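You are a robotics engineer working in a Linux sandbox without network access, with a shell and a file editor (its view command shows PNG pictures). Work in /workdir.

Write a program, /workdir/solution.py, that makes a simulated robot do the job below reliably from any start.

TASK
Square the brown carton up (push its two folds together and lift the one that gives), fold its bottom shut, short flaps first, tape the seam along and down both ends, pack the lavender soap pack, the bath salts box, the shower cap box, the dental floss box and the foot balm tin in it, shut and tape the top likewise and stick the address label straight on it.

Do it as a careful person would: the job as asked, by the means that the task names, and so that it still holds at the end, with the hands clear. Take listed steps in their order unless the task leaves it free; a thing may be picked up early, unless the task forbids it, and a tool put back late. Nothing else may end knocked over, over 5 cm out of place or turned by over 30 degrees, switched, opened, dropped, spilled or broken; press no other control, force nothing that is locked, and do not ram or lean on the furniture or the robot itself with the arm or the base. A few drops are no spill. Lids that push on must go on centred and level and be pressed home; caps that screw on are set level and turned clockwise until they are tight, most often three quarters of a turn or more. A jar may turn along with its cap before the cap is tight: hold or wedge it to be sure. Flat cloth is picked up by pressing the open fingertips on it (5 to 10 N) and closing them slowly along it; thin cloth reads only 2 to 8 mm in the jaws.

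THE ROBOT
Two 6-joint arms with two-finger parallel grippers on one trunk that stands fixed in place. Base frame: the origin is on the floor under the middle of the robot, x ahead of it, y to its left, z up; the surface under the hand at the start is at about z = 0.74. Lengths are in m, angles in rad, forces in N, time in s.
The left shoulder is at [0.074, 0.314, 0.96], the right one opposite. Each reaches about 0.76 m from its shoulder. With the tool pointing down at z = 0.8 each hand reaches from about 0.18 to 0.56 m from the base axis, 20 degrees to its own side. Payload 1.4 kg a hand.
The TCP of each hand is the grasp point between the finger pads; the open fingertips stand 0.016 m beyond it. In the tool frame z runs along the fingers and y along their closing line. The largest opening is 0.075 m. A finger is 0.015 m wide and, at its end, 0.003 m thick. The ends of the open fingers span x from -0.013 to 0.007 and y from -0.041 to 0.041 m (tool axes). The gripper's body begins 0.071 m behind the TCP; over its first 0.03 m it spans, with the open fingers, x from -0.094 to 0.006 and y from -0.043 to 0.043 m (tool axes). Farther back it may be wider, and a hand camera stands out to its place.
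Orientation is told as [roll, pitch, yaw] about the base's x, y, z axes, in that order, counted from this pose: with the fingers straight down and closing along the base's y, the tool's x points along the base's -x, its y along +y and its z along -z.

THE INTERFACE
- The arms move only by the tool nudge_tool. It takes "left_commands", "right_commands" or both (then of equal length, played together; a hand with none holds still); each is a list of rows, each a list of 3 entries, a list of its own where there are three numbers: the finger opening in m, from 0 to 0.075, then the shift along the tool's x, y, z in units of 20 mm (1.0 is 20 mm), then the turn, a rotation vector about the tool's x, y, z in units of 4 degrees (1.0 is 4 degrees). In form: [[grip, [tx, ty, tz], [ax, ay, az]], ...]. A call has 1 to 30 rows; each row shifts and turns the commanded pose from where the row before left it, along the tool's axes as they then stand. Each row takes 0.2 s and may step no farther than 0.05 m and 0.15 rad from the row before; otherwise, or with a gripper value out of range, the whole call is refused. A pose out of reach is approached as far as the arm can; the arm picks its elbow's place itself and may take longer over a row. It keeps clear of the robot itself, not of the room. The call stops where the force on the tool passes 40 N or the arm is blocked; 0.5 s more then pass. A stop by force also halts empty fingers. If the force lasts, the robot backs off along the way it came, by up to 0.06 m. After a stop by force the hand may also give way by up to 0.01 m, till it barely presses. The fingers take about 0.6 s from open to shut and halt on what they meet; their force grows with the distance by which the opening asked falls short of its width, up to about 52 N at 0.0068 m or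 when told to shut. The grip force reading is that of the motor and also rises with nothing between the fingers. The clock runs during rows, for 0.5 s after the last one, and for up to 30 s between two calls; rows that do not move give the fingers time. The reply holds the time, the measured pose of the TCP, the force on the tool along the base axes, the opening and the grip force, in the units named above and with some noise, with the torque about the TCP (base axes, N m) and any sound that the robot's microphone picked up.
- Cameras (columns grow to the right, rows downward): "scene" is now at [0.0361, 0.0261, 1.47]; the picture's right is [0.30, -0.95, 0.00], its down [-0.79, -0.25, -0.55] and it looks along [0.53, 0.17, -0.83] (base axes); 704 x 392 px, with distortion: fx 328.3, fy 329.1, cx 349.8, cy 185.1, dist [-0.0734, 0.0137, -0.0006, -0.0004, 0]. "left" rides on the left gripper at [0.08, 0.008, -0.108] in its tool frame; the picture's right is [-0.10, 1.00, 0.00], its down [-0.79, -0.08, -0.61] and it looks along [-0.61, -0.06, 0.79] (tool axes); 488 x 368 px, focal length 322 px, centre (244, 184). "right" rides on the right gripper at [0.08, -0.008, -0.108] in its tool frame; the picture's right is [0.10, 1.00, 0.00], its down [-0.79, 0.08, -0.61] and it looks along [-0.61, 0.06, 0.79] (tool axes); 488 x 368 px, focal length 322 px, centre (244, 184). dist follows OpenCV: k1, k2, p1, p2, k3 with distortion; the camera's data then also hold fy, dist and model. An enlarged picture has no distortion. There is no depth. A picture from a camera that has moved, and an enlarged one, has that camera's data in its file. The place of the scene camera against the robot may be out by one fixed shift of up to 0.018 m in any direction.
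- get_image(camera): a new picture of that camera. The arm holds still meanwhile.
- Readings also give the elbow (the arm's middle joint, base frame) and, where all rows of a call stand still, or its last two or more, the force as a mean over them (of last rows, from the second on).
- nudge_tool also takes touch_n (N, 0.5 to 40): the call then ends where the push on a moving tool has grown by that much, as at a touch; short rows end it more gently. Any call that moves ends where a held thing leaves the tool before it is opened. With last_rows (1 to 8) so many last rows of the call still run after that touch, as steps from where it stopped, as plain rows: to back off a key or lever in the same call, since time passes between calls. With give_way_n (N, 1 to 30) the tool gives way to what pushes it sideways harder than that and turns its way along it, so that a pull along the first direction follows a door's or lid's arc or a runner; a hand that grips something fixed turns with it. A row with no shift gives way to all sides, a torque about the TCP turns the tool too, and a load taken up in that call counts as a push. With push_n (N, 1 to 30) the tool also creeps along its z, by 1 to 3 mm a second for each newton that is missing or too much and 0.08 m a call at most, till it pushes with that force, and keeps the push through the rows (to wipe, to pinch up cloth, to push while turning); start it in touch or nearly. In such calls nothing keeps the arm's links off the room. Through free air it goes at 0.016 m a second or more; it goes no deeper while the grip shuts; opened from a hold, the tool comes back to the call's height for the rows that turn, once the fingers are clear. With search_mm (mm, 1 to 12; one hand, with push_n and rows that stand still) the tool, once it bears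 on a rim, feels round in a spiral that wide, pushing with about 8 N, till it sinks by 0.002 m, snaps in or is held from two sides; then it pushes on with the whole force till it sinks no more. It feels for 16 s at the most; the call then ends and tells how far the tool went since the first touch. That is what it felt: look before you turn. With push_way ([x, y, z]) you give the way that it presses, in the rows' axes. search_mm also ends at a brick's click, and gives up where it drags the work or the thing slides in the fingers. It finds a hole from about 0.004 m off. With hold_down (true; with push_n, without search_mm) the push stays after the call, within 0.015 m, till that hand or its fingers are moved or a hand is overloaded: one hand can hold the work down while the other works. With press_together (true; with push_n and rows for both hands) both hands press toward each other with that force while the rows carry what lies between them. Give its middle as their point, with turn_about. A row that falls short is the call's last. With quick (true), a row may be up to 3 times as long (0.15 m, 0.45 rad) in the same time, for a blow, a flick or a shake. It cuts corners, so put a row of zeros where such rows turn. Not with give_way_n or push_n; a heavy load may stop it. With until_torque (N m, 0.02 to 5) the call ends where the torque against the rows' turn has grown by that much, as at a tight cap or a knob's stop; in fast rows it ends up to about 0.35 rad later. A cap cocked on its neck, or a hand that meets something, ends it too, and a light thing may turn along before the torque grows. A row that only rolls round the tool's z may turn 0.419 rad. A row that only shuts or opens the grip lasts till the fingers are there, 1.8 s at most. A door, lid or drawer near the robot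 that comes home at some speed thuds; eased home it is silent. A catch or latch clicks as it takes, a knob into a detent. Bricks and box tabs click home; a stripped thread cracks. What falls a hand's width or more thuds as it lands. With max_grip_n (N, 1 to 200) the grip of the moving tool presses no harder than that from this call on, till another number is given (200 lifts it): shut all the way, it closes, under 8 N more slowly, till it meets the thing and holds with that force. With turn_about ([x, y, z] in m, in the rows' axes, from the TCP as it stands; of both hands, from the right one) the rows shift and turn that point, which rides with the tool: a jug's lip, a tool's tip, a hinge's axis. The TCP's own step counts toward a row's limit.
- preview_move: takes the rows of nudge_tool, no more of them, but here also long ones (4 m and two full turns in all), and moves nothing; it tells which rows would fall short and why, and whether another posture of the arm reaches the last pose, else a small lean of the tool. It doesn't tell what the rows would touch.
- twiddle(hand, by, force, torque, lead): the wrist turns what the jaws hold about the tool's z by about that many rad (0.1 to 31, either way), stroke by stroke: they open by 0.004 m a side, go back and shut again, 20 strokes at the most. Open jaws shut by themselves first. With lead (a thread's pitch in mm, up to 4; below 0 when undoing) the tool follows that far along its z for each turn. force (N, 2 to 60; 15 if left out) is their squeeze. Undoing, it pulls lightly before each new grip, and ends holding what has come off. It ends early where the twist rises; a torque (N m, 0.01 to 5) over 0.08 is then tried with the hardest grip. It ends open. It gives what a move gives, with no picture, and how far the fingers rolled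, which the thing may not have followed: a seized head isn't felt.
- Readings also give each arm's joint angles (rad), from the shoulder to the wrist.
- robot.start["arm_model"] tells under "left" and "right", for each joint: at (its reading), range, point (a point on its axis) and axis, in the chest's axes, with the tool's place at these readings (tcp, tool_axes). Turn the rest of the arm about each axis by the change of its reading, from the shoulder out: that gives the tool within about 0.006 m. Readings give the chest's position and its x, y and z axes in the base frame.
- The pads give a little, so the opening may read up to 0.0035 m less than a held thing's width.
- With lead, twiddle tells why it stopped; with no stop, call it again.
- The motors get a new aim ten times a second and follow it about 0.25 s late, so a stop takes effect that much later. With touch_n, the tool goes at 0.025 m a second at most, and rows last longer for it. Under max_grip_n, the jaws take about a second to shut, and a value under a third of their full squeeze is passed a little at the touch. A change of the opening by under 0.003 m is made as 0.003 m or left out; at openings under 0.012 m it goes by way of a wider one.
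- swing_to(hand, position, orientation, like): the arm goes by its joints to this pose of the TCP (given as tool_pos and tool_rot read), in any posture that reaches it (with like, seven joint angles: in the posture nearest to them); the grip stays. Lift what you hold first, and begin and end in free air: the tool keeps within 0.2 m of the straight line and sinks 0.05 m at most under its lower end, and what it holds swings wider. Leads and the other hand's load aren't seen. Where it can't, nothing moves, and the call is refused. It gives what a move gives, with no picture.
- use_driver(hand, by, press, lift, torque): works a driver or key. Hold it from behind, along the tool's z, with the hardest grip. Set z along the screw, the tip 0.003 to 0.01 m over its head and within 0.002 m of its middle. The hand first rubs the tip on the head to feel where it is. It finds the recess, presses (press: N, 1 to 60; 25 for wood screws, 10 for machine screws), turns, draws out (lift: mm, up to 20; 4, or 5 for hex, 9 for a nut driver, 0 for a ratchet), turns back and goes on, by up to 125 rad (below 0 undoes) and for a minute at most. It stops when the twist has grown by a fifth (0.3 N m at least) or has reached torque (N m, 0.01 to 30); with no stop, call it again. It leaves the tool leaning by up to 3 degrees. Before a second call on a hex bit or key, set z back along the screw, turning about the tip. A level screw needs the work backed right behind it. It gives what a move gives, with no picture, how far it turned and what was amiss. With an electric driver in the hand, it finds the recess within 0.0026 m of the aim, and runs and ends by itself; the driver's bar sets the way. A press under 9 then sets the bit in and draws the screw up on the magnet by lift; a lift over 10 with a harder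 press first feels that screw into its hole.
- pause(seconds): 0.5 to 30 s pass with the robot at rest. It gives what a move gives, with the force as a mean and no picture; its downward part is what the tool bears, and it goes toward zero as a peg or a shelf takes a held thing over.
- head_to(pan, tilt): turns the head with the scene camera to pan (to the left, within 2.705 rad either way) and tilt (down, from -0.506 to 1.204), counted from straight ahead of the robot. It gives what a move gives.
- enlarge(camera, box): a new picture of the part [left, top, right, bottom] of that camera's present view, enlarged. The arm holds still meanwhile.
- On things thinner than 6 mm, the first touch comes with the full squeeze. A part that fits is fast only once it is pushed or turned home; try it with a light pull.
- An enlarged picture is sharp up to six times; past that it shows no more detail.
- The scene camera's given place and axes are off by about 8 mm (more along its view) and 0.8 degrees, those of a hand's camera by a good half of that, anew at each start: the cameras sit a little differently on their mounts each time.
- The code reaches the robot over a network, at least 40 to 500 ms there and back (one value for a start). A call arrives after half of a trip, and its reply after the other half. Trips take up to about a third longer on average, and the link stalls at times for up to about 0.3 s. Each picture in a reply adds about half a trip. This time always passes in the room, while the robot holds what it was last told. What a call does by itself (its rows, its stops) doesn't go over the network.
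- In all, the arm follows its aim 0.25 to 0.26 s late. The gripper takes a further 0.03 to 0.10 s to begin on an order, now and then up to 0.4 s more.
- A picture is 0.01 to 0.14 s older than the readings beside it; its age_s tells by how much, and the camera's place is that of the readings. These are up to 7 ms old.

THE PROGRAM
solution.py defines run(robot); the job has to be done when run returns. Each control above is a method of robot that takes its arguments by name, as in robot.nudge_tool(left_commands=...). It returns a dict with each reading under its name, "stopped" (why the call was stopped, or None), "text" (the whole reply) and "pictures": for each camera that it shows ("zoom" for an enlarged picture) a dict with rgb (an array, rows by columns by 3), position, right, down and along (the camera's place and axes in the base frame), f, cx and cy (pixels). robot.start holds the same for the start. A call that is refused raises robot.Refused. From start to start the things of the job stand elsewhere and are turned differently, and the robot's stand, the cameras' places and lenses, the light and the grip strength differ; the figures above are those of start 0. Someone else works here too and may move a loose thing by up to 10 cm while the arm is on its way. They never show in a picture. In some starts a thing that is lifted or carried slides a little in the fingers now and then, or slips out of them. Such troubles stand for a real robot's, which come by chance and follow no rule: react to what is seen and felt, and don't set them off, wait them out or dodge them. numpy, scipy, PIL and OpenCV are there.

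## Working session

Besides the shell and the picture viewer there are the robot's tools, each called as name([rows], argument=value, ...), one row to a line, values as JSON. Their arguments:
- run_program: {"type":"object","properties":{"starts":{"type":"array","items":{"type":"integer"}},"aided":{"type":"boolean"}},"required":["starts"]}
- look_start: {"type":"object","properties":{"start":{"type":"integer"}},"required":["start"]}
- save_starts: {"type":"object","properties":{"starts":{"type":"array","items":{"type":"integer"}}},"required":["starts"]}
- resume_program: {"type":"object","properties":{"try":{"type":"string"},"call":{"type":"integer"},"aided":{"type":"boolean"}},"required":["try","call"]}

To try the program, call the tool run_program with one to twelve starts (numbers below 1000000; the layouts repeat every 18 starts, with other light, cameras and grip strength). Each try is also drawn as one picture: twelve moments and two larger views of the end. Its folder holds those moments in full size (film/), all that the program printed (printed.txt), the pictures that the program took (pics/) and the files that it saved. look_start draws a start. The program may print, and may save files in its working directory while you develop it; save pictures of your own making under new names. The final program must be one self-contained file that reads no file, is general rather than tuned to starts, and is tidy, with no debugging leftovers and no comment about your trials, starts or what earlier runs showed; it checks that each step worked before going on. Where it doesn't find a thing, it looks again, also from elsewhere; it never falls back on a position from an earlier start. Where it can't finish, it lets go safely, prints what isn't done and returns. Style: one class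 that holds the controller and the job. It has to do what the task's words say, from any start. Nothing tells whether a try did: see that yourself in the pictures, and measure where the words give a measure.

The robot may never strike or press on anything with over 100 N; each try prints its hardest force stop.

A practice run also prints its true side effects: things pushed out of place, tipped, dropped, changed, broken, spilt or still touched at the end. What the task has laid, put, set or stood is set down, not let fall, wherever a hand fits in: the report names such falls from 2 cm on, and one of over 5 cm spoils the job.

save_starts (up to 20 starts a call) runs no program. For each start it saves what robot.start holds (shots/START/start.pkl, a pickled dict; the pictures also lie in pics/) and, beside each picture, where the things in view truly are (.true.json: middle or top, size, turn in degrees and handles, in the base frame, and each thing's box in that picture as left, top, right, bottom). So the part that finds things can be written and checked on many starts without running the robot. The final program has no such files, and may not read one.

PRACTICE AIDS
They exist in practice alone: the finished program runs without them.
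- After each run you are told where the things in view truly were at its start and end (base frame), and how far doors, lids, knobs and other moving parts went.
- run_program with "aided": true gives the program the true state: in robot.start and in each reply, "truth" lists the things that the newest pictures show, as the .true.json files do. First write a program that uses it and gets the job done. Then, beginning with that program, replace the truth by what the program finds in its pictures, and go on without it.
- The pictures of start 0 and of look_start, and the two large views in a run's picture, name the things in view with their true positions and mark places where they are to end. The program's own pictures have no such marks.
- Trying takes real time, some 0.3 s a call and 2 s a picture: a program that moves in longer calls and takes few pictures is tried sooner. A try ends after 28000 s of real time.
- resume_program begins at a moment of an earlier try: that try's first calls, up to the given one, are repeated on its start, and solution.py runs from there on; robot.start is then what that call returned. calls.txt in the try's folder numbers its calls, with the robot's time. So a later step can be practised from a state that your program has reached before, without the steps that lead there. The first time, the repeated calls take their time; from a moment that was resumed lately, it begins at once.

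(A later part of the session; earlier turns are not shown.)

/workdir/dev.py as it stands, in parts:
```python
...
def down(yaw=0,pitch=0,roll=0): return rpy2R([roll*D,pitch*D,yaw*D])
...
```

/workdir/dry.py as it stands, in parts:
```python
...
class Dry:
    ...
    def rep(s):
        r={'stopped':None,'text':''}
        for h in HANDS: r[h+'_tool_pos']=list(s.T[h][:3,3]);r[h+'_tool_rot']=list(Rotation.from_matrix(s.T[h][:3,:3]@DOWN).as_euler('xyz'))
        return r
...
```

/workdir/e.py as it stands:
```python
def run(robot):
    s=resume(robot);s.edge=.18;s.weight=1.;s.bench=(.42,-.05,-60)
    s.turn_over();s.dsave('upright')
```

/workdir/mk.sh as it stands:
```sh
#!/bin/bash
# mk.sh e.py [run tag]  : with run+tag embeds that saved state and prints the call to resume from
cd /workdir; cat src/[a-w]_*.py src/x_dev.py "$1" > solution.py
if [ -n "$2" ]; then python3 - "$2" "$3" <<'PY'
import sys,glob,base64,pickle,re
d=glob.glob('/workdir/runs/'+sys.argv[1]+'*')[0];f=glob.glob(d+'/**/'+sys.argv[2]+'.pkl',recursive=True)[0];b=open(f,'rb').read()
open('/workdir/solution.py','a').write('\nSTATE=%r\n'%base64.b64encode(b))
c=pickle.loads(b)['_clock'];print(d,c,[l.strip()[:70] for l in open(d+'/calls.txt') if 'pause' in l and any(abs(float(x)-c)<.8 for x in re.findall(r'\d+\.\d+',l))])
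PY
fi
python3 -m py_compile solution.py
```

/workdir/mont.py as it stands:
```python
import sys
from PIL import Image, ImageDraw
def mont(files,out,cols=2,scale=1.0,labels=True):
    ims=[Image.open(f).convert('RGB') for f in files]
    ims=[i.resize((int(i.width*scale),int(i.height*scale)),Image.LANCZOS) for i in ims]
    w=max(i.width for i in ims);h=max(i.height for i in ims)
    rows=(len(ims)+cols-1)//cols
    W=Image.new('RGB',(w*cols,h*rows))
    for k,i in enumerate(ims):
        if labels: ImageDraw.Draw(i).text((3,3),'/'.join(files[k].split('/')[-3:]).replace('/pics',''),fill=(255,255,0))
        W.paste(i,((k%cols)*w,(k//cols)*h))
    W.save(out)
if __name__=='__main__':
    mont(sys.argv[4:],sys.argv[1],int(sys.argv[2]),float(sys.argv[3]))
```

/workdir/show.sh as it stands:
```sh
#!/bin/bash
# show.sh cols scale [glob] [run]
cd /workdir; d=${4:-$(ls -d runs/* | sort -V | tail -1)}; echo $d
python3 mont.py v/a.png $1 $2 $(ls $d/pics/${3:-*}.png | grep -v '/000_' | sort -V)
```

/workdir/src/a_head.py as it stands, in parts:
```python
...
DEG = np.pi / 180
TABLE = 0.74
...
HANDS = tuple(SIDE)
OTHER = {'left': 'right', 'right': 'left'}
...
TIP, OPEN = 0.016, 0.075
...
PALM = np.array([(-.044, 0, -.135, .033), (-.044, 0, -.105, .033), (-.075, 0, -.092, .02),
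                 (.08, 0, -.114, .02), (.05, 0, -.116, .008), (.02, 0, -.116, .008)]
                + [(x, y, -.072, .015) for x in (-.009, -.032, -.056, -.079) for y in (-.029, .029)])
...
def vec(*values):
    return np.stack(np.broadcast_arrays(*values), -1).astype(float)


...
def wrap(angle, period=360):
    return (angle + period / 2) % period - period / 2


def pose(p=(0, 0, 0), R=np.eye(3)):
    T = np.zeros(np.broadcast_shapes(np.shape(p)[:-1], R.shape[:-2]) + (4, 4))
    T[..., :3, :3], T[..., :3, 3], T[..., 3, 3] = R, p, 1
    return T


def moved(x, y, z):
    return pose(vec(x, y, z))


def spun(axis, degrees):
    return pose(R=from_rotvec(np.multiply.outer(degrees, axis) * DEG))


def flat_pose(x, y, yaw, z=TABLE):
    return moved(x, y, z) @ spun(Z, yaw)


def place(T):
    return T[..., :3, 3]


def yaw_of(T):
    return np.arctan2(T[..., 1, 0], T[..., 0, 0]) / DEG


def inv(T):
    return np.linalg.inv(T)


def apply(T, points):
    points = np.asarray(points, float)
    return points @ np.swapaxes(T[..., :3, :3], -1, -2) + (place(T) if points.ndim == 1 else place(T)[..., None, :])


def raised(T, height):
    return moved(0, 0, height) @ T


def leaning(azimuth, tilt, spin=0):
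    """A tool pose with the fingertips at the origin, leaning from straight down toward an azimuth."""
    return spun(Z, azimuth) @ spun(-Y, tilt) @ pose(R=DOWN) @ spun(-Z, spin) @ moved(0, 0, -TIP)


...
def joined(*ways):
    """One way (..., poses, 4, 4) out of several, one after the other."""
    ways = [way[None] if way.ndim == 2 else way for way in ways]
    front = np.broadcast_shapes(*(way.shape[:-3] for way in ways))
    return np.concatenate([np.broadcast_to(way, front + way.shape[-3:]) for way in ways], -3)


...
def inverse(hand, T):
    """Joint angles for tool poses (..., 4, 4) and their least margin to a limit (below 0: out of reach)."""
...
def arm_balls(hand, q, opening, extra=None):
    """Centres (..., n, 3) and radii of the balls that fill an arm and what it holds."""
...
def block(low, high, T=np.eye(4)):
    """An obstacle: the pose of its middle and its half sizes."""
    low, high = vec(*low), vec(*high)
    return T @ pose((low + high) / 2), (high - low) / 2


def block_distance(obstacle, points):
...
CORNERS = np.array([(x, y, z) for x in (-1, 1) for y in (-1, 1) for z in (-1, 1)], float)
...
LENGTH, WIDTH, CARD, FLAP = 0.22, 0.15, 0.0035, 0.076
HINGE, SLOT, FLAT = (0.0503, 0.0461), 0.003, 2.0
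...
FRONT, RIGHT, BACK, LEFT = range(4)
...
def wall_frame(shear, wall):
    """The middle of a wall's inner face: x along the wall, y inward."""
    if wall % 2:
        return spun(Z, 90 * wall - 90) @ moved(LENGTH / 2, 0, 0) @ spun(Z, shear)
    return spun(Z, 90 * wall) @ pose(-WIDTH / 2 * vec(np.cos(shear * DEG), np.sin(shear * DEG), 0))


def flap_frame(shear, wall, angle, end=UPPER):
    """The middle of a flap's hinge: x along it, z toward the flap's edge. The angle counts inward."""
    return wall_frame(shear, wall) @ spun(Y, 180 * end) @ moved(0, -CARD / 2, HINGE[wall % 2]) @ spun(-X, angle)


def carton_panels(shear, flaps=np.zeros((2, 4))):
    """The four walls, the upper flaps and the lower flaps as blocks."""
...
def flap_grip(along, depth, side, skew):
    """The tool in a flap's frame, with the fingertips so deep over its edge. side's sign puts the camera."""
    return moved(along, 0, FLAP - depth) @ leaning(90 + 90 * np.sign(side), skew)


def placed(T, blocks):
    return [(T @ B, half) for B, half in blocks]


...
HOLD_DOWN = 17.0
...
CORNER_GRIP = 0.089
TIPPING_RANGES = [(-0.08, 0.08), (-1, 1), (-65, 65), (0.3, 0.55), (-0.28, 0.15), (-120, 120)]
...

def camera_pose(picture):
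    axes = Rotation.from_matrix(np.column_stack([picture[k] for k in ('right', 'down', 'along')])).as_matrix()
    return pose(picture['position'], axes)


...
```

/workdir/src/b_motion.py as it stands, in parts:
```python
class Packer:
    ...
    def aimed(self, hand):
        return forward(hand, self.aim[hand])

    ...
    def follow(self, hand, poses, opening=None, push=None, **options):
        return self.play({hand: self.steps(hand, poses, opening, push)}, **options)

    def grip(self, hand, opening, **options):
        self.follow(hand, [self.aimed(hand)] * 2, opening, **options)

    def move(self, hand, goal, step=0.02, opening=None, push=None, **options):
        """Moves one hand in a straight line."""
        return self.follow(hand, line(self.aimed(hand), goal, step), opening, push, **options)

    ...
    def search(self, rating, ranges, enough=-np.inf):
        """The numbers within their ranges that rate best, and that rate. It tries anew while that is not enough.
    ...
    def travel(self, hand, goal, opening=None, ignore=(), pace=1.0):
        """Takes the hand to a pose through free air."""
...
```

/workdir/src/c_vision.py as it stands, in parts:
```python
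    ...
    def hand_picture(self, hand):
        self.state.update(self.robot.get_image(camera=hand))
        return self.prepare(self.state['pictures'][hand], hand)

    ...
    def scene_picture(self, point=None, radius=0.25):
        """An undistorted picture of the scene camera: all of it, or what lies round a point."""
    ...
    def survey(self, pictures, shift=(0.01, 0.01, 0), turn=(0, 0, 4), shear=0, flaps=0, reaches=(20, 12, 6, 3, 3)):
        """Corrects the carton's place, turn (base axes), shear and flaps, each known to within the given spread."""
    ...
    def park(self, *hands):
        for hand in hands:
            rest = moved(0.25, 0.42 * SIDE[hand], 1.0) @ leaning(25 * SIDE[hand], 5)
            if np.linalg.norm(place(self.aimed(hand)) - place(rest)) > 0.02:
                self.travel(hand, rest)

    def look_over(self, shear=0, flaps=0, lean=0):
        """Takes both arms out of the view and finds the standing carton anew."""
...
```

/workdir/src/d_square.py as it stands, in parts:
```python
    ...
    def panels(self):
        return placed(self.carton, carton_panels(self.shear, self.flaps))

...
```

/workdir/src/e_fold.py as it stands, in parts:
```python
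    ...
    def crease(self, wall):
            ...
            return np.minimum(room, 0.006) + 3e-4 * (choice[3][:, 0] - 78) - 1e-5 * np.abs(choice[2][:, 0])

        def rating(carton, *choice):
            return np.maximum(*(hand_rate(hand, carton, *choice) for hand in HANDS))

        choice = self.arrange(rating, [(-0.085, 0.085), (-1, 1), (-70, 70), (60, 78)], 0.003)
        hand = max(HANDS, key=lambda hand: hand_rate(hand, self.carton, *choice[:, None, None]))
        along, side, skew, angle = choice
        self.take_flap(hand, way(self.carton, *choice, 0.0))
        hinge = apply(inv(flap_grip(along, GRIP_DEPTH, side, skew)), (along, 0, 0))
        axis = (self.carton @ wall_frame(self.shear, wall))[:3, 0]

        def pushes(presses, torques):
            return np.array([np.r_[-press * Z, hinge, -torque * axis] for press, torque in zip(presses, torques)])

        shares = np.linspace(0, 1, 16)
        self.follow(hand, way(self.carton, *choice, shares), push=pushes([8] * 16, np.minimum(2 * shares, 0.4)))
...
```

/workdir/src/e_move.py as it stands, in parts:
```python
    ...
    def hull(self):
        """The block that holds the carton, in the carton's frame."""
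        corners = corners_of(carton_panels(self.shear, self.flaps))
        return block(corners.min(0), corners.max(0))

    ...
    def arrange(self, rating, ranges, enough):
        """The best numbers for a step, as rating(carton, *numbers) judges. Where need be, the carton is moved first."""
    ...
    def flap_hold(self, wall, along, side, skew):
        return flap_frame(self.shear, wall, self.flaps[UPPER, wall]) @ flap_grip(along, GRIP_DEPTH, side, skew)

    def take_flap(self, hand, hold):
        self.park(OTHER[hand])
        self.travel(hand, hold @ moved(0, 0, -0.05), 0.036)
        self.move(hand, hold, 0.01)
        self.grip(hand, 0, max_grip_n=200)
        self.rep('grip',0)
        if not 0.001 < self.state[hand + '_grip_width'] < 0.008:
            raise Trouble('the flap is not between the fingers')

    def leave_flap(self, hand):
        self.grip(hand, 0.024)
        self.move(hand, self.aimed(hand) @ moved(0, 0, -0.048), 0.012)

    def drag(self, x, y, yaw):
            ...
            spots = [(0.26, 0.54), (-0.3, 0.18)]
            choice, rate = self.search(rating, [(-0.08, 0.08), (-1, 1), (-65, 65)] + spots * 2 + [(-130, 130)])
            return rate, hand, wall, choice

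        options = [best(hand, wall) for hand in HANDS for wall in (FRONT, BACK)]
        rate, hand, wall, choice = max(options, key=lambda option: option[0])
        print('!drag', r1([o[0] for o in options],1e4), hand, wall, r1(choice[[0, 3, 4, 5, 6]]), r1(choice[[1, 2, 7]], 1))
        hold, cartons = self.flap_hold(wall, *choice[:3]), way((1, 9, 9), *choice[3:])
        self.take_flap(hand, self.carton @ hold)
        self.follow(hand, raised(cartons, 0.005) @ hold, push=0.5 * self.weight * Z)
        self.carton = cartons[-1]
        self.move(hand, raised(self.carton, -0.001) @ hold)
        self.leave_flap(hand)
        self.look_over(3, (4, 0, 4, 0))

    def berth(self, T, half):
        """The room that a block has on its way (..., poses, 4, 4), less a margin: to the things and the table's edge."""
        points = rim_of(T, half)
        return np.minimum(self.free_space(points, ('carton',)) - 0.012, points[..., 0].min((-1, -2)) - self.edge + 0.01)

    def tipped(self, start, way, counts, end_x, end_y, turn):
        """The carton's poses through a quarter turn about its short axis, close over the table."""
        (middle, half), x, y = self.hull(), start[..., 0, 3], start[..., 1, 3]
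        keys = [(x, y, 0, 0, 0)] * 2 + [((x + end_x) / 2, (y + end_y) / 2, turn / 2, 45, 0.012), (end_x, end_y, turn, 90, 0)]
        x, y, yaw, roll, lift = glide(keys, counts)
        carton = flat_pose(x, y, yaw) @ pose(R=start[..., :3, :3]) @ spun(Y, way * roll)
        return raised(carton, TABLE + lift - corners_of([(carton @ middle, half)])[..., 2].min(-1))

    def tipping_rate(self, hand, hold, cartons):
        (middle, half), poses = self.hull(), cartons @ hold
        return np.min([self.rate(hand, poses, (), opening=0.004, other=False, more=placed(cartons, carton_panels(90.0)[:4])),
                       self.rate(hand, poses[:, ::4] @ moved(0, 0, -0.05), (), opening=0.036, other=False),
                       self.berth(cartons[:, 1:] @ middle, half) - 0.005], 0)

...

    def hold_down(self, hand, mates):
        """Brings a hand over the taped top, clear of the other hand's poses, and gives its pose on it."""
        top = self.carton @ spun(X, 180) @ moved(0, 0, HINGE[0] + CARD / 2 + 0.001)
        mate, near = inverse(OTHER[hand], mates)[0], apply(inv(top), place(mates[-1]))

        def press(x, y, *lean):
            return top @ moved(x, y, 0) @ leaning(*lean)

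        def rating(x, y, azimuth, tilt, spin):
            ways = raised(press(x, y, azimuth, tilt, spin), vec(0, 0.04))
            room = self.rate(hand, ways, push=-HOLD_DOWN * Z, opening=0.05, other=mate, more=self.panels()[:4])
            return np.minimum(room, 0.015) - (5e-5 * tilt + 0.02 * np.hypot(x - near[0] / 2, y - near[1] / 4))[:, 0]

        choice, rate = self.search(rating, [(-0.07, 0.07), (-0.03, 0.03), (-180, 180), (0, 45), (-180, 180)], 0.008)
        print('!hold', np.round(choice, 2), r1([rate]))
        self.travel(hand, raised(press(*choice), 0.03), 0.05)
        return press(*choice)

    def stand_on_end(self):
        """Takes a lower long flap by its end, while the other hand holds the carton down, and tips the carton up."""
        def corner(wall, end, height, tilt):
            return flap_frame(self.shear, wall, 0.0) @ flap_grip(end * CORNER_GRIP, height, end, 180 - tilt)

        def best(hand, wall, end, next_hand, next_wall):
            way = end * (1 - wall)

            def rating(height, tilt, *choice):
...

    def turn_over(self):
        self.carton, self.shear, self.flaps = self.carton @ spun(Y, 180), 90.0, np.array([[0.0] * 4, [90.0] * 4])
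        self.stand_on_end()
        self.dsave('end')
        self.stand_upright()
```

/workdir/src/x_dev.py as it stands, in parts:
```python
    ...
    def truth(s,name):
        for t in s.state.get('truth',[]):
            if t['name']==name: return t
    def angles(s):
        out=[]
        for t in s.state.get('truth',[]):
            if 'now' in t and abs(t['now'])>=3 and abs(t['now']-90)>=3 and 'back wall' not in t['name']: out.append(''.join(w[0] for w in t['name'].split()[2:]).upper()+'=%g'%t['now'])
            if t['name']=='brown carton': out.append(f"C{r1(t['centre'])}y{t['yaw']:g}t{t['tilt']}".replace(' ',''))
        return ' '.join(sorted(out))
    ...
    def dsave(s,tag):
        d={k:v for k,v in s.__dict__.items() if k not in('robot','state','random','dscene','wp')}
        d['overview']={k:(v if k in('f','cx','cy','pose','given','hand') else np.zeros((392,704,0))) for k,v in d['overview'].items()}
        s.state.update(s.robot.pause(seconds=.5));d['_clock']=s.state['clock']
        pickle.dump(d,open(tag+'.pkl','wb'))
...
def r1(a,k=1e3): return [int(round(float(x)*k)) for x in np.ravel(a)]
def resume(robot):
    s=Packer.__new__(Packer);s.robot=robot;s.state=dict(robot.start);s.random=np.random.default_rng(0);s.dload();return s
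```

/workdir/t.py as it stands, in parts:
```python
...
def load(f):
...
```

```bash
cd /workdir && python3 - <<'EOF'
s=open('src/e_move.py').read()
i=s.index('    def tipping_rate(self')
j=s.index('    def hold_down(self')
k=s.index('    def stand_on_end(self')
s=s[:i]+'''    def tipping_rate(self, hand, hold, cartons, other=False):
        """The room for a hand that tips the carton. Where given, the other hand's joints count at the start."""
        (middle, half), poses = self.hull(), cartons @ hold
        ends = poses[:, ::4] @ moved(0, 0, -0.05)
        rooms = [self.rate(hand, poses, (), opening=0.004, other=False, more=placed(cartons, carton_panels(90.0)[:4])),
                 self.rate(hand, ends, (), opening=0.036, other=False),
                 self.berth(cartons[:, 1:] @ middle, half) - 0.005]
        if other is not False:
            rooms.append(self.rate(hand, joined(poses[:, :1], poses[:, :1], ends[:, :1]), (), opening=0.036, other=other))
        return np.min(rooms, 0)

    def upright_rate(self, hand, wall, start, way, mate, along, side, skew, *end):
        """How well a hand takes the carton, which stands on its end, over from its mate's pose and tips it upright."""
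        cartons, mates = self.tipped(start, way, (1, 2, 2), *end), mate @ moved(0, 0, vec(0, -0.06, 0))
        room = self.tipping_rate(hand, self.flap_hold(wall, along, side, skew), cartons, inverse(OTHER[hand], mates)[0])
        miss = np.hypot(end[0] - self.bench[0], end[1] - self.bench[1]) + 0.002 * np.abs(wrap(yaw_of(cartons[:, -1:]) - self.bench[2], 180))
        return np.minimum(room, 0.012) - 0.015 * miss[:, 0]

    def tip_over(self, hand, hold, way, end):
        """Turns the carton, which a hand holds by a flap, through a quarter turn and sets it down."""
        cartons = self.tipped(self.carton, way, (1, 9, 9), *end)
        self.load[hand] = np.r_[self.weight * 0.7 * Z, place(inv(hold))]
        self.follow(hand, raised(cartons, 0.003) @ hold)
        self.load[hand], self.carton = None, cartons[-1]
        self.move(hand, raised(self.carton, -0.001) @ hold, 0.002)
        self.rep('down',0)

'''+s[j:k]+'''    def turn_over(self):
        """Turns the carton onto its taped bottom: one hand stands it on an end wall, the other tips it on from there."""
        self.carton, self.shear, self.flaps = self.carton @ spun(Y, 180), 90.0, np.array([[0.0] * 4, [90.0] * 4])

        def corner(wall, end, height, tilt):
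            return flap_frame(90.0, wall, 0.0) @ flap_grip(end * CORNER_GRIP, height, end, 180 - tilt)

        def best(hand, wall, end, next_wall):
            def rating(height, tilt, *choice):
                hold, cartons = corner(wall, end, height, tilt), self.tipped(self.carton, end * (1 - wall), (1, 2, 2), *choice[:3])
                return np.minimum(self.tipping_rate(hand, hold, cartons) + 0.004,
                                  self.upright_rate(OTHER[hand], next_wall, cartons[:, -1:], end * (1 - wall),
                                                    cartons[:, -1:] @ hold, *choice[3:]))

            choice, rate = self.search(rating, [(0.022, 0.033), (46, 58)] + TIPPING_RANGES[3:] + TIPPING_RANGES, 0.004)
            return rate, hand, wall, end, choice

        options = [best(hand, wall, end, next_wall) for hand in HANDS for wall in (FRONT, BACK) for end in (-1, 1)
                   if inverse(hand, self.carton @ corner(wall, end, 0.03, 52))[1] > 0 for next_wall in (FRONT, BACK)]
        rate, hand, wall, end, choice = max(options, key=lambda option: option[0])
        print('!end', r1([o[0] for o in options],1e4), hand, wall, end, np.round(choice, 2))
        hold, outward = corner(wall, end, *choice[:2]), (self.carton @ wall_frame(90.0, wall))[:3, 0] * end
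        gaps, mate, way = np.linspace(0.045, 0, 10), OTHER[hand], end * (1 - wall)
        entry = pose(np.outer(gaps, outward)) @ self.carton @ hold
        self.travel(hand, entry[0], 0.028)
        press = self.hold_down(mate, entry[::9])
        self.move(mate, press, 0.008)
        self.follow(mate, [press] * 3, push=np.outer(vec(0.3, 0.7, 1), -HOLD_DOWN * Z))
        self.follow(hand, entry, push=np.outer(np.clip(1 - gaps / 0.025, 0, 1), -3 * outward))
        self.follow(hand, [self.aimed(hand)] * 2, 0, push=-3 * outward, max_grip_n=200)
        self.move(hand, self.aimed(hand))
        self.rep('grip',0)
        self.move(mate, press)
        self.move(mate, raised(press, 0.04), 0.01)
        self.park(mate)
        self.tip_over(hand, hold, way, choice[2:5])
        self.survey([self.scene_picture(place(self.carton), 0.24)], (0.012, 0.012, 0), (2, 2, 5), 0, [[3, 8] * 2, [0] * 4],
                    (30, 20, 12, 6, 3, 3))

        def best(wall):
            choice, rate = self.search(lambda *choice: self.upright_rate(mate, wall, self.carton, way, self.aimed(hand), *choice),
                                       TIPPING_RANGES, 0.004)
            return rate, wall, choice

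        rate, wall, choice = max(map(best, (FRONT, BACK)), key=lambda option: option[0])
        print('!upright', r1([rate]), wall, np.round(choice, 2))
        hold = self.flap_hold(wall, *choice[:3])
        self.take_flap(mate, self.carton @ hold)
        self.leave_flap(hand, 0.07)
        self.rep('left',.2)
        self.park(hand)
        self.tip_over(mate, hold, way, choice[3:])
        self.leave_flap(mate)
        self.carton = flat_pose(*self.carton[:2, 3], yaw_of(self.carton), TABLE + HINGE[0] + CARD / 2)
        self.look_over(0, 6)
'''
s=s.replace("""    def take_flap(self, hand, hold):
        self.park(OTHER[hand])
""","""    def take_flap(self, hand, hold):
""").replace("""    def leave_flap(self, hand):
        self.grip(hand, 0.024)
        self.move(hand, self.aimed(hand) @ moved(0, 0, -0.048), 0.012)""","""    def leave_flap(self, hand, distance=0.048):
        self.grip(hand, 0.024)
        self.move(hand, self.aimed(hand) @ moved(0, 0, -distance), 0.012)""").replace("        self.take_flap(hand, self.carton @ hold)\n        self.follow(hand, raised(cartons, 0.005)","        self.park(OTHER[hand])\n        self.take_flap(hand, self.carton @ hold)\n        self.follow(hand, raised(cartons, 0.005)")
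open('src/e_move.py','w').write(s)
s=open('src/e_fold.py').read()
s=s.replace("        self.take_flap(hand, way(","        self.park(OTHER[hand])\n        self.take_flap(hand, way(")
open('src/e_fold.py','w').write(s)
EOF
./mk.sh e.py 067 free; time python3 dry.py 7
```

```text
/workdir/runs/067_start7 477.8 ['227 477.8 s pause']
dry ok 23 calls
!end [83, 84, -243, -243] right 0 -1 [  0.03  50.05   0.34  -0.21 -62.39  -0.04  -0.18 -34.56   0.42   0.   -49.3 ]
!hold [ -0.05   0.02 -37.69  18.46 -41.5 ] [14]
!upright [10] 2 [ -0.06  -0.67 -32.67   0.42  -0.05 -44.46]
real	0m16.320s
user	0m15.826s
sys	0m0.209s
```

resume_program(try="067_start7", call=227, aided=true)

```text
start 7: the program ran to its end; ended at 558 s after 27 calls; force stops 0; side effects: none; picture: runs/076_start7/film.png
truly, at the start (base frame, m): brown carton middle [0.426, 0.039, 0.742], turned -92.0 degrees; lavender soap pack middle [0.353, 0.226, 0.754], turned 92.0 degrees; brown carton inside top [0.381, 0.041, 0.818], turned -92.0 degrees; bath salts box middle [0.33, 0.336, 0.759], turned 92.0 degrees; shower cap box middle [0.433, 0.288, 0.751], turned -112.0 degrees; dental floss box middle [0.385, 0.445, 0.75], turned 28.0 degrees; foot balm tin middle [0.248, 0.269, 0.752], turned 164.0 degrees; address label middle [0.635, -0.202, 0.815], turned -69.0 degrees; blue tape gun middle [0.433, -0.408, 0.769], turned -7.0 degrees; brown carton left bottom flap middle [0.342, 0.078, 0.748], turned to 0.0 degrees (shut 90.0, open 0.0); brown carton right bottom flap middle [0.333, -0.142, 0.744], turned to -0.0 degrees (shut 90.0, open 0.0); brown carton left wall middle [0.427, 0.074, 0.748], turned to 2.0 degrees (shut 90.0, open 0.0); brown carton front bottom flap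 middle [0.337, 0.043, 0.742], turned to 0.0 degrees (shut 90.0, open 0.0); brown carton right wall middle [0.418, -0.146, 0.744], turned to 2.0 degrees (shut 90.0, open 0.0); brown carton back bottom flap middle [0.331, -0.107, 0.751], turned to 0.0 degrees (shut 90.0, open 0.0); brown carton back wall middle [0.419, -0.111, 0.751], turned to 178.0 degrees (shut 90.0, open 0.0)
truly, at the end (base frame, m): brown carton middle [0.476, -0.098, 0.792], turned -131.0 degrees; lavender soap pack middle [0.353, 0.226, 0.754], turned 92.0 degrees; brown carton inside top [0.418, -0.047, 0.748], turned -131.0 degrees; bath salts box middle [0.33, 0.336, 0.759], turned 92.0 degrees; shower cap box middle [0.433, 0.288, 0.751], turned -112.0 degrees; dental floss box middle [0.385, 0.445, 0.75], turned 28.0 degrees; foot balm tin middle [0.248, 0.269, 0.752], turned 164.0 degrees; address label middle [0.635, -0.202, 0.815], turned -69.0 degrees; blue tape gun middle [0.363, -0.421, 0.769], turned 32.0 degrees; wall lamp plug middle [0.498, 0.612, 1.122], turned -90.0 degrees; brown carton right top flap middle [0.345, -0.13, 0.877], turned to 5.2 degrees (shut 90.0, open 0.0); brown carton right wall middle [0.343, -0.133, 0.792], turned to 87.9 degrees (shut 90.0, open 0.0); brown carton front top flap middle [0.477, -0.098, 0.881], turned to -1.4 degrees (shut 90.0, open 0.0); wall lamp cord middle [0.495, 0.546, 1.343]; brown carton right bottom flap middle [0.367, -0.103, 0.746], turned to 89.9 degrees (shut 90.0, open 0.0)
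truly, parts that move: brown carton left bottom flap turns from 90 (shut) to 0 (open) degrees: 0 at the start, 0 to 0 on the way, 0 at the end; brown carton right bottom flap turns from 90 (shut) to 0 (open) degrees: -0 at the start, -0 to 90 on the way, 89.9 at the end; brown carton left wall turns from 90 (shut) to 0 (open) degrees: 2 at the start, 2 to 88 on the way, 87.9 at the end; brown carton front bottom flap turns from 90 (shut) to 0 (open) degrees: 0 at the start, 0 to 90.3 on the way, 90.3 at the end; brown carton right wall turns from 90 (shut) to 0 (open) degrees: 2 at the start, 2 to 87.9 on the way, 87.9 at the end; brown carton back bottom flap turns from 90 (shut) to 0 (open) degrees: 0 at the start, 0 to 90.2 on the way, 90.1 at the end; brown carton back wall turns from 90 (shut) to 0 (open) degrees: 178 at the start, 92.1 to 178 on the way, 92.1 at the end; brown carton back top flap turns from 90 (shut) to 0 (open) degrees: 1.5 at the start, -1.3 to 1.5 on the way, -1.1 at the end
!end [83, 84, -243, -243] right 0 -1 [  0.03  50.05   0.34  -0.21 -62.39  -0.04  -0.18 -34.56   0.42   0.   -49.3 ]
!hold [ -0.05   0.02 -37.69  18.46 -41.5 ] [14]
grip l[-52,-19,-54]F[0,0,-16]w49.4 r[-95,-78,98]F[-2,0,0]w2.6 RTF=15.7 
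down l[-146,89,627]F[1,0,0]w49.9 r[-97,-80,92]F[-2,0,-2]w2.4 RTF=12.5 
!survey [349, -221, 853] [-25, 90] [0, -1, 1, 0, 90, 90, 90, 90] [88] front [426, -218, 857]
!upright [10] 2 [ -0.02  -0.68 -14.08   0.42  -0.05 -43.35]
grip l[23,76,100]F[0,0,-1]w2.7 r[-95,-81,101]F[-3,0,-2]w2.4 C[432,-219,855]y141t92 RTF=12.4 
left l[24,80,99]F[1,0,-3]w2.6 r[-140,-80,57]F[-1,0,0]w24.4 C[422,-228,856]y153t92 RTF=5.2 
down l[21,78,98]F[0,0,1]w2.6 r[-398,-127,187]F[0,0,1]w24.4 C[476,-97,795]y-131t90 RTF=5.2 
!survey [413, -47, 792] [49, 90] [0, 4, 2, 5, 90, 90, 90, 90] [83] front [470, -97, 792]
seen l[243,431,207]F[0,0,-2]w23.6 r[-388,-124,208]F[0,0,1]w24.4 C[476,-98,792]y-131t90 RTF=5.2
```

```bash
cd /workdir; ./show.sh 3 0.6
```

```text
runs/076_start7
```

View /workdir/v/a.png

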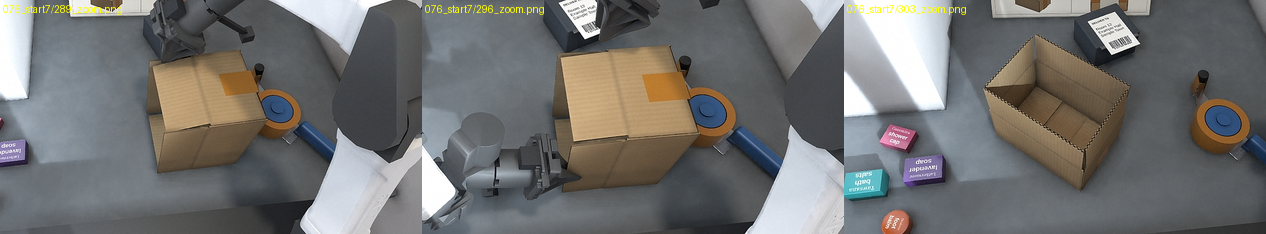

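```bash
cd /workdir && ls shots | tr '\n' ' ' && python3 - <<'EOF'
import json,glob
for i in range(18):
    T={}
    for f in glob.glob(f'shots/{i}/pics/*.true.json'):
        d=json.load(open(f))
        if isinstance(d,dict): d=[v for v in d.values() if isinstance(v,list)][0]
        for t in d:T[t['name']]=t
    print(i,*[f"{n.split()[-2][:4]}({T[n]['centre'][0]*100:.0f},{T[n]['centre'][1]*100:.0f},{T[n]['yaw']:.0f})" if n in T else n[:4]+'?' for n in('lavender soap pack','bath salts box','shower cap box','dental floss box','foot balm tin','address label')],[n for n in T if 'carton' not in n and n.split()[-1] not in('pack','box','tin','label','gun')])
print({k:v for k,v in T['lavender soap pack'].items()})
EOF
```

```text
0 1 10 11 12 13 14 15 16 17 2 3 4 5 6 7 8 9 0 soap(36,23,113) salt(52,20,156) cap(47,34,-20) flos(55,44,173) balm(43,47,113) addr? ['wall lamp plug']
1 soap(29,16,-56) salt(36,6,-101) cap(47,30,76) flos(41,18,119) balm(49,14,167) addr(69,-28,-90) []
2 soap(35,50,3) salt(31,29,-138) cap(33,41,-97) flos(43,34,90) balm(25,43,131) addr? []
3 soap(34,29,-87) salt(44,25,-167) cap(44,38,96) flos(33,39,-95) balm(55,27,167) addr(73,-11,-102) []
4 soap(45,9,168) salt(50,29,38) cap(50,20,-28) flos(37,25,-8) balm(40,17,-94) addr? ['wall lamp plug']
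5 soap(34,11,-93) salt(44,38,28) cap(50,18,-86) flos(49,28,60) balm(37,22,-22) addr? ['wall lamp plug']
6 soap(34,-4,102) salt(38,-12,-140) cap(45,-18,-132) flos(52,-11,18) balm(42,4,-81) addr(25,-62,-135) ['label feeder']
7 soap(35,23,92) salt(33,34,92) cap(43,29,-112) flos(38,44,28) balm(25,27,164) addr(64,-20,-69) []
8 soap(32,25,-105) salt(41,33,-54) cap(41,12,127) flos(46,22,-3) balm(55,29,-44) addr? ['wall lamp plug']
9 soap(25,20,-23) salt(32,29,7) cap(41,23,-90) flos(44,32,57) balm(33,41,90) addr(59,-14,-92) []
10 soap(40,5,100) salt(30,21,-24) cap(49,11,-96) flos(45,25,20) balm(41,15,100) addr(60,-29,-91) []
11 soap(37,22,108) salt(34,34,-155) cap(45,17,82) flos(23,8,-163) balm(24,22,171) addr(62,-31,-89) []
12 soap(32,34,-87) salt(48,21,-175) cap(44,42,140) flos(39,26,-84) balm(32,16,117) addr(67,-21,-61) []
13 soap(35,7,123) salt(49,7,-7) cap(45,26,-111) flos(29,27,-25) balm(38,17,-78) addr(66,-24,-117) []
14 soap(30,27,131) salt(38,17,103) cap(46,12,115) flos(40,30,-9) balm(36,6,88) addr(65,-29,-56) []
15 soap(40,32,75) salt(49,26,-71) cap(58,26,-70) flos(61,45,93) balm(52,37,-170) addr(77,-3,-59) []
16 soap(32,16,-161) salt(44,12,-154) cap(34,25,-40) flos(45,20,165) balm(39,34,112) addr(70,-26,-90) ['wall lamp plug']
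17 soap(29,19,-162) salt(36,9,-103) cap(45,11,-127) flos(27,34,151) balm(40,20,-50) addr(57,-25,-71) []
{'name': 'lavender soap pack', 'centre': [0.288, 0.191, 0.754], 'size': [0.075, 0.05, 0.028], 'yaw': -162.0, 'tilt': 0, 'foot_top_z': [0.74, 0.768], 'box': [321, 0, 395, 60]}
```

```bash
cd /workdir && cat > e.py <<'EOF'
def run(robot):
    s=resume(robot);s.edge=.18;s.weight=1.
    P=carton_panels(90.,np.array([[0.]*4,[90.]*4]))[:8];size=vec(.062,.045,.022)
    for cx,cy,yaw in((.42,-.03,-43),(.42,-.03,-65),(.42,-.03,-20),(.42,-.03,5),(.42,-.03,47)):
      C=flat_pose(cx,cy,yaw,TABLE+.052);floor=C@moved(0,0,-.045);box=placed(C,P)
      out=[]
      for y in(.033,-.033):
        row=[]
        for x in(-.07,-.05,-.03,0,.03,.05,.07):
          def rating(flip,along,tilt,spin,lean,pitch,dx,dy):
            item=floor@moved(x,y,size[2]/2+.004+.025*np.abs(np.sin(lean*DEG))+.031*np.abs(np.sin(pitch*DEG)))@spun(Z,spin)@spun(X,lean)@spun(Y,pitch)
            T=item@spun(Z,90+90*np.sign(flip))@moved(along,0,size[2]/2-.014)@leaning(0,tilt)
            k=vec(0,.3,.6,1);way=C@moved(dx*k,dy*k,.19*k)@inv(C)@T
            return np.minimum(s.rate('left',way,(),opening=.055,other=False,more=box),.02)
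          c,r=s.search(rating,[(-1,1),(-.018,.018),(-30,45),(-10,10),(-18,18),(-12,12),(-.1,.1),(-.05,.05)])
          row.append(f"{r*1e3:3.0f}")
        out.append(' '.join(row))
      print('!',yaw,' | '.join(out))
EOF
./mk.sh e.py 076 upright; time python3 dry.py 7
```

```text
/workdir/runs/076_start7 557.9 ['254 557.9 s pause']
dry ok 0 calls
! -43   6   6   5  10  10  12  12 |   6   5   5  10  10  12  12
! -65   6   5   5  11  11  12  12 |   7   5   5   3   7  12  12
! -20   5   6   4   6   7  12  12 |   6   5   5  11  11  12  12
! 5   4   4   4   3   4   8   5 |   6   6   5  12  11  12  12
! 47  -5  -4  -4  -6  -4  -5  -5 |  12  13  15  12  11  11  10
real	0m15.545s
user	0m14.662s
sys	0m1.020s
```

```bash
cd /workdir && cat > e.py <<'EOF'
def run(robot):
    s=resume(robot);s.edge=.18;s.weight=1.
    P=carton_panels(90.,np.array([[0.]*4,[90.]*4]))[:8];size=vec(.062,.045,.022)
    for cx,cy,yaw in((.42,-.03,-43),(.36,.03,-43),(.48,-.08,-43)):
      C=flat_pose(cx,cy,yaw,TABLE+.052);floor=C@moved(0,0,-.045);box=placed(C,P)
      for x,y in((-.07,.035),(-.04,-.035),(0,.035),(.07,.035)):
          def mk(flip,along,tilt,spin,lean,pitch,dx,dy):
            item=floor@moved(x,y,size[2]/2+.004+.025*np.abs(np.sin(lean*DEG))+.031*np.abs(np.sin(pitch*DEG)))@spun(Z,spin)@spun(X,lean)@spun(Y,pitch)
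            T=item@spun(Z,90+90*np.sign(flip))@moved(along,0,size[2]/2-.014)@leaning(0,tilt)
            k=vec(0,.15,.3,.5,.75,1);return C@moved(dx*k,dy*k,.19*k)@inv(C)@T
          c,r=s.search(lambda*c:np.minimum(s.rate('left',mk(*c),('table',),opening=.055,other=False,more=box),.03),[(-1,1),(-.018,.018),(-30,45),(-10,10),(-18,18),(-12,12),(-.1,.1),(-.05,.05)])
          q=inverse('left',mk(*c))[0];cen,rad=arm_balls('left',q,.055)
          D=np.array([block_distance(o,cen)-rad for o in box]);w=np.dstack(np.unravel_index(np.argsort(D.ravel())[:3],D.shape))[0]
          print('!',cx,x,y,r1([r]),np.round(c,2).tolist(),w.tolist())
EOF
./mk.sh e.py 076 upright; time python3 dry.py 7
```

```text
/workdir/runs/076_start7 557.9 ['254 557.9 s pause']
dry ok 0 calls
! 0.42 -0.07 0.035 [5] [-0.71, -0.0, 10.91, -0.81, 15.35, -3.48, -0.0, -0.05] [[7, 0, 19], [7, 1, 19], [7, 2, 20]]
! 0.42 -0.04 -0.035 [5] [-0.25, -0.02, 18.38, 4.17, -15.52, 10.97, 0.0, 0.02] [[7, 0, 18], [7, 0, 19], [7, 1, 18]]
! 0.42 0 0.035 [3] [-0.34, -0.02, 33.96, 1.6, 15.07, 3.85, -0.0, -0.04] [[7, 0, 18], [7, 1, 19], [7, 1, 18]]
! 0.42 0.07 0.035 [11] [-0.65, -0.01, 42.43, 10.0, 16.62, -0.72, -0.0, -0.05] [[2, 0, 40], [7, 3, 17], [5, 0, 44]]
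! 0.36 -0.07 0.035 [5] [-0.19, -0.01, -13.27, -6.46, 17.51, -12.0, 0.0, -0.03] [[7, 0, 19], [7, 0, 18], [2, 0, 40]]
! 0.36 -0.04 -0.035 [5] [-0.88, -0.02, 1.43, 4.29, -16.52, -6.76, -0.01, 0.04] [[7, 1, 19], [7, 0, 19], [7, 0, 18]]
! 0.36 0 0.035 [9] [-0.61, 0.02, -4.96, -5.94, 14.21, -11.46, -0.0, -0.03] [[5, 0, 31], [6, 0, 28], [5, 1, 31]]
! 0.36 0.07 0.035 [10] [-0.8, -0.01, 39.57, 10.0, 17.19, -3.8, 0.0, -0.05] [[5, 2, 44], [4, 3, 42], [2, 0, 40]]
! 0.48 -0.07 0.035 [5] [-0.49, 0.01, 29.91, -2.76, 15.4, 11.04, -0.01, -0.03] [[7, 0, 19], [7, 0, 14], [7, 2, 20]]
! 0.48 -0.04 -0.035 [3] [-0.78, 0.02, 30.06, -6.02, -13.73, 2.27, -0.0, 0.03] [[7, 1, 19], [7, 0, 19], [7, 0, 18]]
! 0.48 0 0.035 [3] [-0.93, -0.02, 21.71, 2.43, 14.74, -7.62, -0.0, -0.01] [[7, 0, 18], [7, 1, 19], [7, 1, 18]]
! 0.48 0.07 0.035 [10] [-1.0, -0.0, 39.17, 9.32, 18.0, -10.15, -0.0, -0.04] [[7, 3, 17], [7, 2, 17], [2, 0, 40]]
real	0m4.131s
user	0m4.008s
sys	0m0.304s
```

```bash
cd /workdir && cat > e.py <<'EOF'
def run(robot):
    s=resume(robot);s.edge=.18;s.weight=1.
    size=vec(.062,.045,.022)
    P=[block((-h,-.06,-.05),(h,0,HINGE[i%2]+FLAP),wall_frame(90.,i)) for i,h in enumerate([.11,.075]*2)]
    for cx,cy,yaw in((.42,-.03,-43),(.42,-.03,-70),(.42,-.03,-15),(.42,-.03,15),(.42,-.03,47),(.42,-.03,80),(.34,.05,-42),(.34,.05,48)):
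      C=flat_pose(cx,cy,yaw,TABLE+.052);floor=C@moved(0,0,-.045);box=placed(C,P)
      out=[]
      for y in(.033,0,-.033):
        row=[]
        for x in(-.07,-.04,-.02,0,.02,.04,.07):
          def rating(flip,along,tilt,spin,lean,pitch,dx,dy):
            item=floor@moved(x,y,size[2]/2+.004+.025*np.abs(np.sin(lean*DEG))+.031*np.abs(np.sin(pitch*DEG)))@spun(Z,spin)@spun(X,lean)@spun(Y,pitch)
            T=item@spun(Z,90+90*np.sign(flip))@moved(along,0,size[2]/2-.014)@leaning(0,tilt)
            k=vec(0,.3,.6,1);way=C@moved(dx*k,dy*k,.19*k)@inv(C)@T
            return np.minimum(s.rate('left',way,('table',),opening=.055,other=False,more=box),.03)
          c,r=s.search(rating,[(-1,1),(-.02,.02),(-35,45),(-10,10),(-18,18),(-12,12),(-.1,.1),(-.05,.05)])
          row.append(f"{r*1e3:3.0f}")
        out.append(' '.join(row))
      print('!',yaw,' | '.join(out))
EOF
./mk.sh e.py 076 upright; time python3 dry.py 7
```

```text
/workdir/runs/076_start7 557.9 ['254 557.9 s pause']
dry ok 0 calls
! -43 -14  -4   4  10   9  11  12 | -14  -5   5  10   9  11  18 | -19  -4   4  10   8  10  12
! -70 -13  -0   7  11  10  10  12 | -10  -1   8  11  10  10  19 | -17  -4   2   6   6   9  11
! -15 -14  -3   1   7   6  10  11 | -14   0   7  11  10  11  20 | -10  -1   7  11  11  11  12
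! 15  -5  -3  -3  -2  -1   4   4 |  -2   7  12  14  15  16  17 |  -1   7  10  11  12  10  12
! 47  -5  -4  -5  -6  -5  -4  -4 |   9  10  14  13  14  14  10 |  12  12  13  12  14  11  11
! 80   4   5  -1  -3  -3  -6  -6 |  18  17  15  14  12   7  -2 |  12  11  12  12  10   8  -0
! -42 -11  -4   4  10   9  10  12 | -11  -3   5  10  10  10  18 | -11  -4   4  10  10  10  12
! 48  -1  -1   1   1  -1  -1  -1 |  10  15  14  13  14  13  10 |  11  10  14  12  14  14  11
real	0m29.760s
user	0m27.771s
sys	0m2.180s
```

```bash
cd /workdir && python3 - <<'EOF'
s=open('src/a_head.py').read()
s=s.replace("""(.08, 0, -.114, .02), (.05, 0, -.116, .008), (.02, 0, -.116, .008)]""","""(.08, 0, -.114, .02), (.048, 0, -.116, .012), (.02, 0, -.116, .014)]""")
s=s.replace('''def camera_pose(picture):''','''# The goods in the order of packing: size, and place on the carton's floor (x away from the left arm, y, z).
GOODS = {'foot balm tin': (vec(0.051, 0.051, 0.025), vec(0.072, 0.035, 0)),
         'dental floss box': (vec(0.05, 0.045, 0.02), vec(0.072, -0.036, 0)),
         'bath salts box': (vec(0.07, 0.045, 0.038), vec(-0.003, 0.036, -0.002)),
         'lavender soap pack': (vec(0.075, 0.05, 0.028), vec(-0.004, -0.034, 0)),
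         'shower cap box': (vec(0.062, 0.045, 0.022), vec(-0.002, -0.032, 0.028))}
# Tilt of the grasp; turn, lean and pitch of the thing as it is set down; where the way into the carton begins.
PACKING_RANGES = [(-10, 42), (-8, 8), (-18, 18), (-10, 10), (-0.08, 0.04), (-0.05, 0.05)]
GOODS_GRIP = 12


def box_of(size):
    return block(size * (-0.5, -0.5, 0), size * (0.5, 0.5, 1))


def floor_of(carton):
    """The middle of the upright carton's floor: x along it, away from the left shoulder."""
    away = ((place(carton) - vec(0.06, 0.3, 0)) * carton[..., :3, 0]).sum(-1)
    return carton @ moved(0, 0, CARD / 2 - HINGE[1]) @ spun(Z, 180 * (away < 0))


def goods_grasp(size, tilt):
    return moved(0, 0, max(size[2] - 0.022, 0.007)) @ leaning(0, tilt) @ moved(0.002, 0, 0)


def way_in(carton, name, shares, spin, lean, pitch, start_x, start_y):
    """The poses of one of the goods on its way from above the flaps (share 1) to its place (share 0)."""
    size, spot = GOODS[name]
    turn = spun(Z, spin) @ spun(X, lean) @ spun(Y, pitch)
    lift = (np.abs(turn[..., 2, :2]) * size[:2] / 2).sum(-1) + 0.2 * shares
    return floor_of(carton) @ moved(spot[0] + start_x * shares, spot[1] + start_y * shares, spot[2] + lift) @ turn


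def camera_pose(picture):''')
open('src/a_head.py','w').write(s)
open('src/g_pack.py','w').write('''
    # ---------------------------------------------------------------- packing the goods

    def stowing_rate(self, carton, name, tilt, *way):
        """The room that the left hand has as it sets one of the goods down in the carton."""
        size = GOODS[name][0]
        walls = [block((-half, -0.06, -0.05), (half, 0, HINGE[i % 2] + FLAP), wall_frame(90.0, i))
                 for i, half in enumerate([LENGTH / 2, WIDTH / 2] * 2)]
        earlier = list(GOODS)[:list(GOODS).index(name)]
        packed = [block(GOODS[other][0] * (-0.5, -0.5, 0), GOODS[other][0] * (0.5, 0.5, 1), floor_of(carton) @ pose(GOODS[other][1]))
                  for other in earlier]
        things = way_in(carton, name, vec(0, 0.12, 0.3, 0.6, 1), *way)
        poses, (middle, half) = things @ goods_grasp(size, tilt), box_of(size)
        room = np.min([self.rate('left', poses, ('table', name), opening=size[1] + 0.01, other=False, more=placed(carton, walls)),
                       self.rate('left', poses[:, :2], set(self.room), opening=size[1] + 0.01, other=False, more=packed) + 0.006]
                      + [block_distance(wall, apply(things @ middle, CORNERS * half)).min((-1, -2)) + 0.003
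                         for wall in placed(carton, walls)], 0)
        return np.minimum(room, 0.012) - 6e-5 * (np.abs(way[0]) + np.abs(way[1]) + 2 * np.abs(way[2]))[:, 0]

    def packing_rate(self, carton, *choice):
        names = list(GOODS)[:4]
        return np.min([self.stowing_rate(carton, name, *choice[6 * i:6 * i + 6]) for i, name in enumerate(names)], 0)

    def pack(self):
        def rating(carton):
            way = place(carton) - vec(0.06, 0.3, 0)
            askew = np.abs(wrap(yaw_of(carton) - np.arctan2(way[..., 1], way[..., 0]) / DEG + 5, 180))
            return np.minimum(0.0005 * (28 - askew), 0.1 * (0.1 - np.abs(np.hypot(way[..., 0], way[..., 1]) - 0.47))).ravel()

        self.arrange(rating, [], 0.004)
        for name in GOODS:
            self.put_in(name)
            self.dsave(name.split()[1])

    def put_in(self, name):
        size, thing = GOODS[name][0], self.find(name)
        turns = (-180, 180) if name == 'foot balm tin' else (-1, 1)
        opening = min(size[1] + 0.024, OPEN)

        def grasps(turn, tilt):
            return spun(Z, turn if name == 'foot balm tin' else 180 * (turn > 0)) @ goods_grasp(size, tilt)

        def rating(turn, tilt, *way):
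            picking = self.rate('left', raised(thing @ grasps(turn, tilt), vec(0, 0.04, 0.08)), ('table', name),
                                opening=opening, other=False, more=self.panels()[:8])
            return np.minimum(self.stowing_rate(self.carton, name, tilt, *way), picking) + 0.05 * np.minimum(picking, 0.025)

        (turn, tilt, *way), rate = self.search(rating, [turns] + PACKING_RANGES, 0.006)
        print('!pack', name, np.round([turn, tilt, *way], 2), r1([rate]))
        grasp = thing @ grasps(turn, tilt)
        self.travel('left', raised(grasp, 0.07), opening)
        self.follow('left', raised(grasp, vec(0.05, 0.035, 0.02, 0.01, 0.004, 0.001, 0)))
        self.grip('left', 0, max_grip_n=GOODS_GRIP)
        self.rep('grip', 0, C=thing)
        del self.room[name]
        self.held['left'] = np.column_stack([apply(inv(goods_grasp(size, tilt)), vec(vec(-0.25, 0.25) * size[0], 0, size[2] / 2)),
                                             [0.03] * 2])
        self.load['left'] = np.r_[0, 0, 1.0, 0, 0, 0]
        self.move('left', raised(grasp, 0.08))
        poses = way_in(self.carton, name, np.r_[np.linspace(1, 0.2, 9), 0.13, 0.08, 0.04, 0.015, 0, -0.005], *way) @ goods_grasp(size, tilt)
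        self.travel('left', poses[0])
        self.follow('left', poses)
        self.rep('down', 0, C=floor_of(self.carton));self.hand_picture('left')
        self.load['left'] = self.held['left'] = None
        self.grip('left', size[1] + 0.01)
        self.follow('left', poses[-2::-1])
        self.hand_picture('left');t=self.truth(name)
        if t: print('now',r1(apply(inv(floor_of(self.carton)),t['centre'])),t['yaw'],t['tilt'])
''')
s=open('src/x_dev.py').read()
s=s.replace("    def angles(s):","    def find(s,name):\n        T,h=s.room[name][0];return raised(T,-h[2])\n    def angles(s):")
open('src/x_dev.py','w').write(s)
EOF
cat > e.py <<'EOF'
def run(robot):
    s=resume(robot);s.edge=.18;s.weight=1.
    s.pack();s.look_over(0,5);s.dsave('packed')
EOF
./mk.sh e.py 076 upright; time python3 dry.py 7
```

```text
/workdir/runs/076_start7 557.9 ['254 557.9 s pause']

 "/workdir/solution.py", line 1640, in run
    s.pack();s.look_over(0,5);s.dsave('packed')
    ~~~~~~^^ "/workdir/solution.py", line 1537, in pack
    self.arrange(rating, [], 0.004)
    ~~~~~~~~~~~~^^^^^^^^^^^^^^^^^^^ "/workdir/solution.py", line 1195, in arrange
    choice, rate = self.search(lambda *choice: rating(self.carton, *choice), ranges, enough)
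                   ~~~~~~~~~~~^^^^^^^^^^^^^^^^^^^^^^^^^^^^^^^^^^^^^^^^^^^^^^^^^^^^^^^^^^^^^^ "/workdir/solution.py", line 640, in search
    low, high = np.array(ranges, float).T
    ^^^^^^^^^
ValueError: not enough values to unpack (expected 2, got 0)

real	0m0.389s
user	0m0.491s
sys	0m0.051s
```

```bash
cd /workdir && python3 - <<'EOF'
s=open('src/g_pack.py').read()
i=s.index('    def packing_rate');j=s.index('        for name in GOODS:\n            self.put_in')
s=s[:i]+'''    def pack(self):
        def rating(carton, reach):
            way = place(carton) - vec(0.06, 0.3, 0)
            askew = np.abs(wrap(yaw_of(carton) - np.arctan2(way[..., 1], way[..., 0]) / DEG + 5, 180))
            return np.minimum(0.0005 * (24 - askew), 0.01 - 0.2 * np.abs(np.hypot(way[..., 0], way[..., 1]) - reach)).ravel()

        self.arrange(rating, [(0.42, 0.52)], 0.004)
'''+s[j:]
open('src/g_pack.py','w').write(s)
EOF
./mk.sh e.py 076 upright; time python3 dry.py 7
```

```text
/workdir/runs/076_start7 557.9 ['254 557.9 s pause']
,261]F[0,0,-1]w24.0 C[426,39,742]y-92t0 
down l[71,-37,13]F[2,-1,-2]w3.0 r[168,-383,253]F[0,0,-1]w24.0 C[426,39,742]y-92t0 
now [-350, 321, 2] 28.0 0
!pack bath salts box [ 1.   10.87 -0.68  7.11 10.   -0.08 -0.01] [-3]
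grip l[2,4,11]F[0,-1,-5]w3.0 r[-750,111,261]F[0,0,-1]w24.0 C[426,39,742]y-92t0 

 "/workdir/solution.py", line 1636, in run
    s.pack();s.look_over(0,5);s.dsave('packed')
    ~~~~~~^^ "/workdir/solution.py", line 1535, in pack
    self.put_in(name)
    ~~~~~~~~~~~^^^^^^ "/workdir/solution.py", line 1564, in put_in
    self.travel('left', poses[0])
    ~~~~~~~~~~~^^^^^^^^^^^^^^^^^^ "/workdir/solution.py", line 724, in travel
    raise Trouble(f'the {hand} hand cannot reach that far')
<run_path>.Trouble: the left hand cannot reach that far

real	0m4.010s
user	0m4.045s
sys	0m0.128s
```

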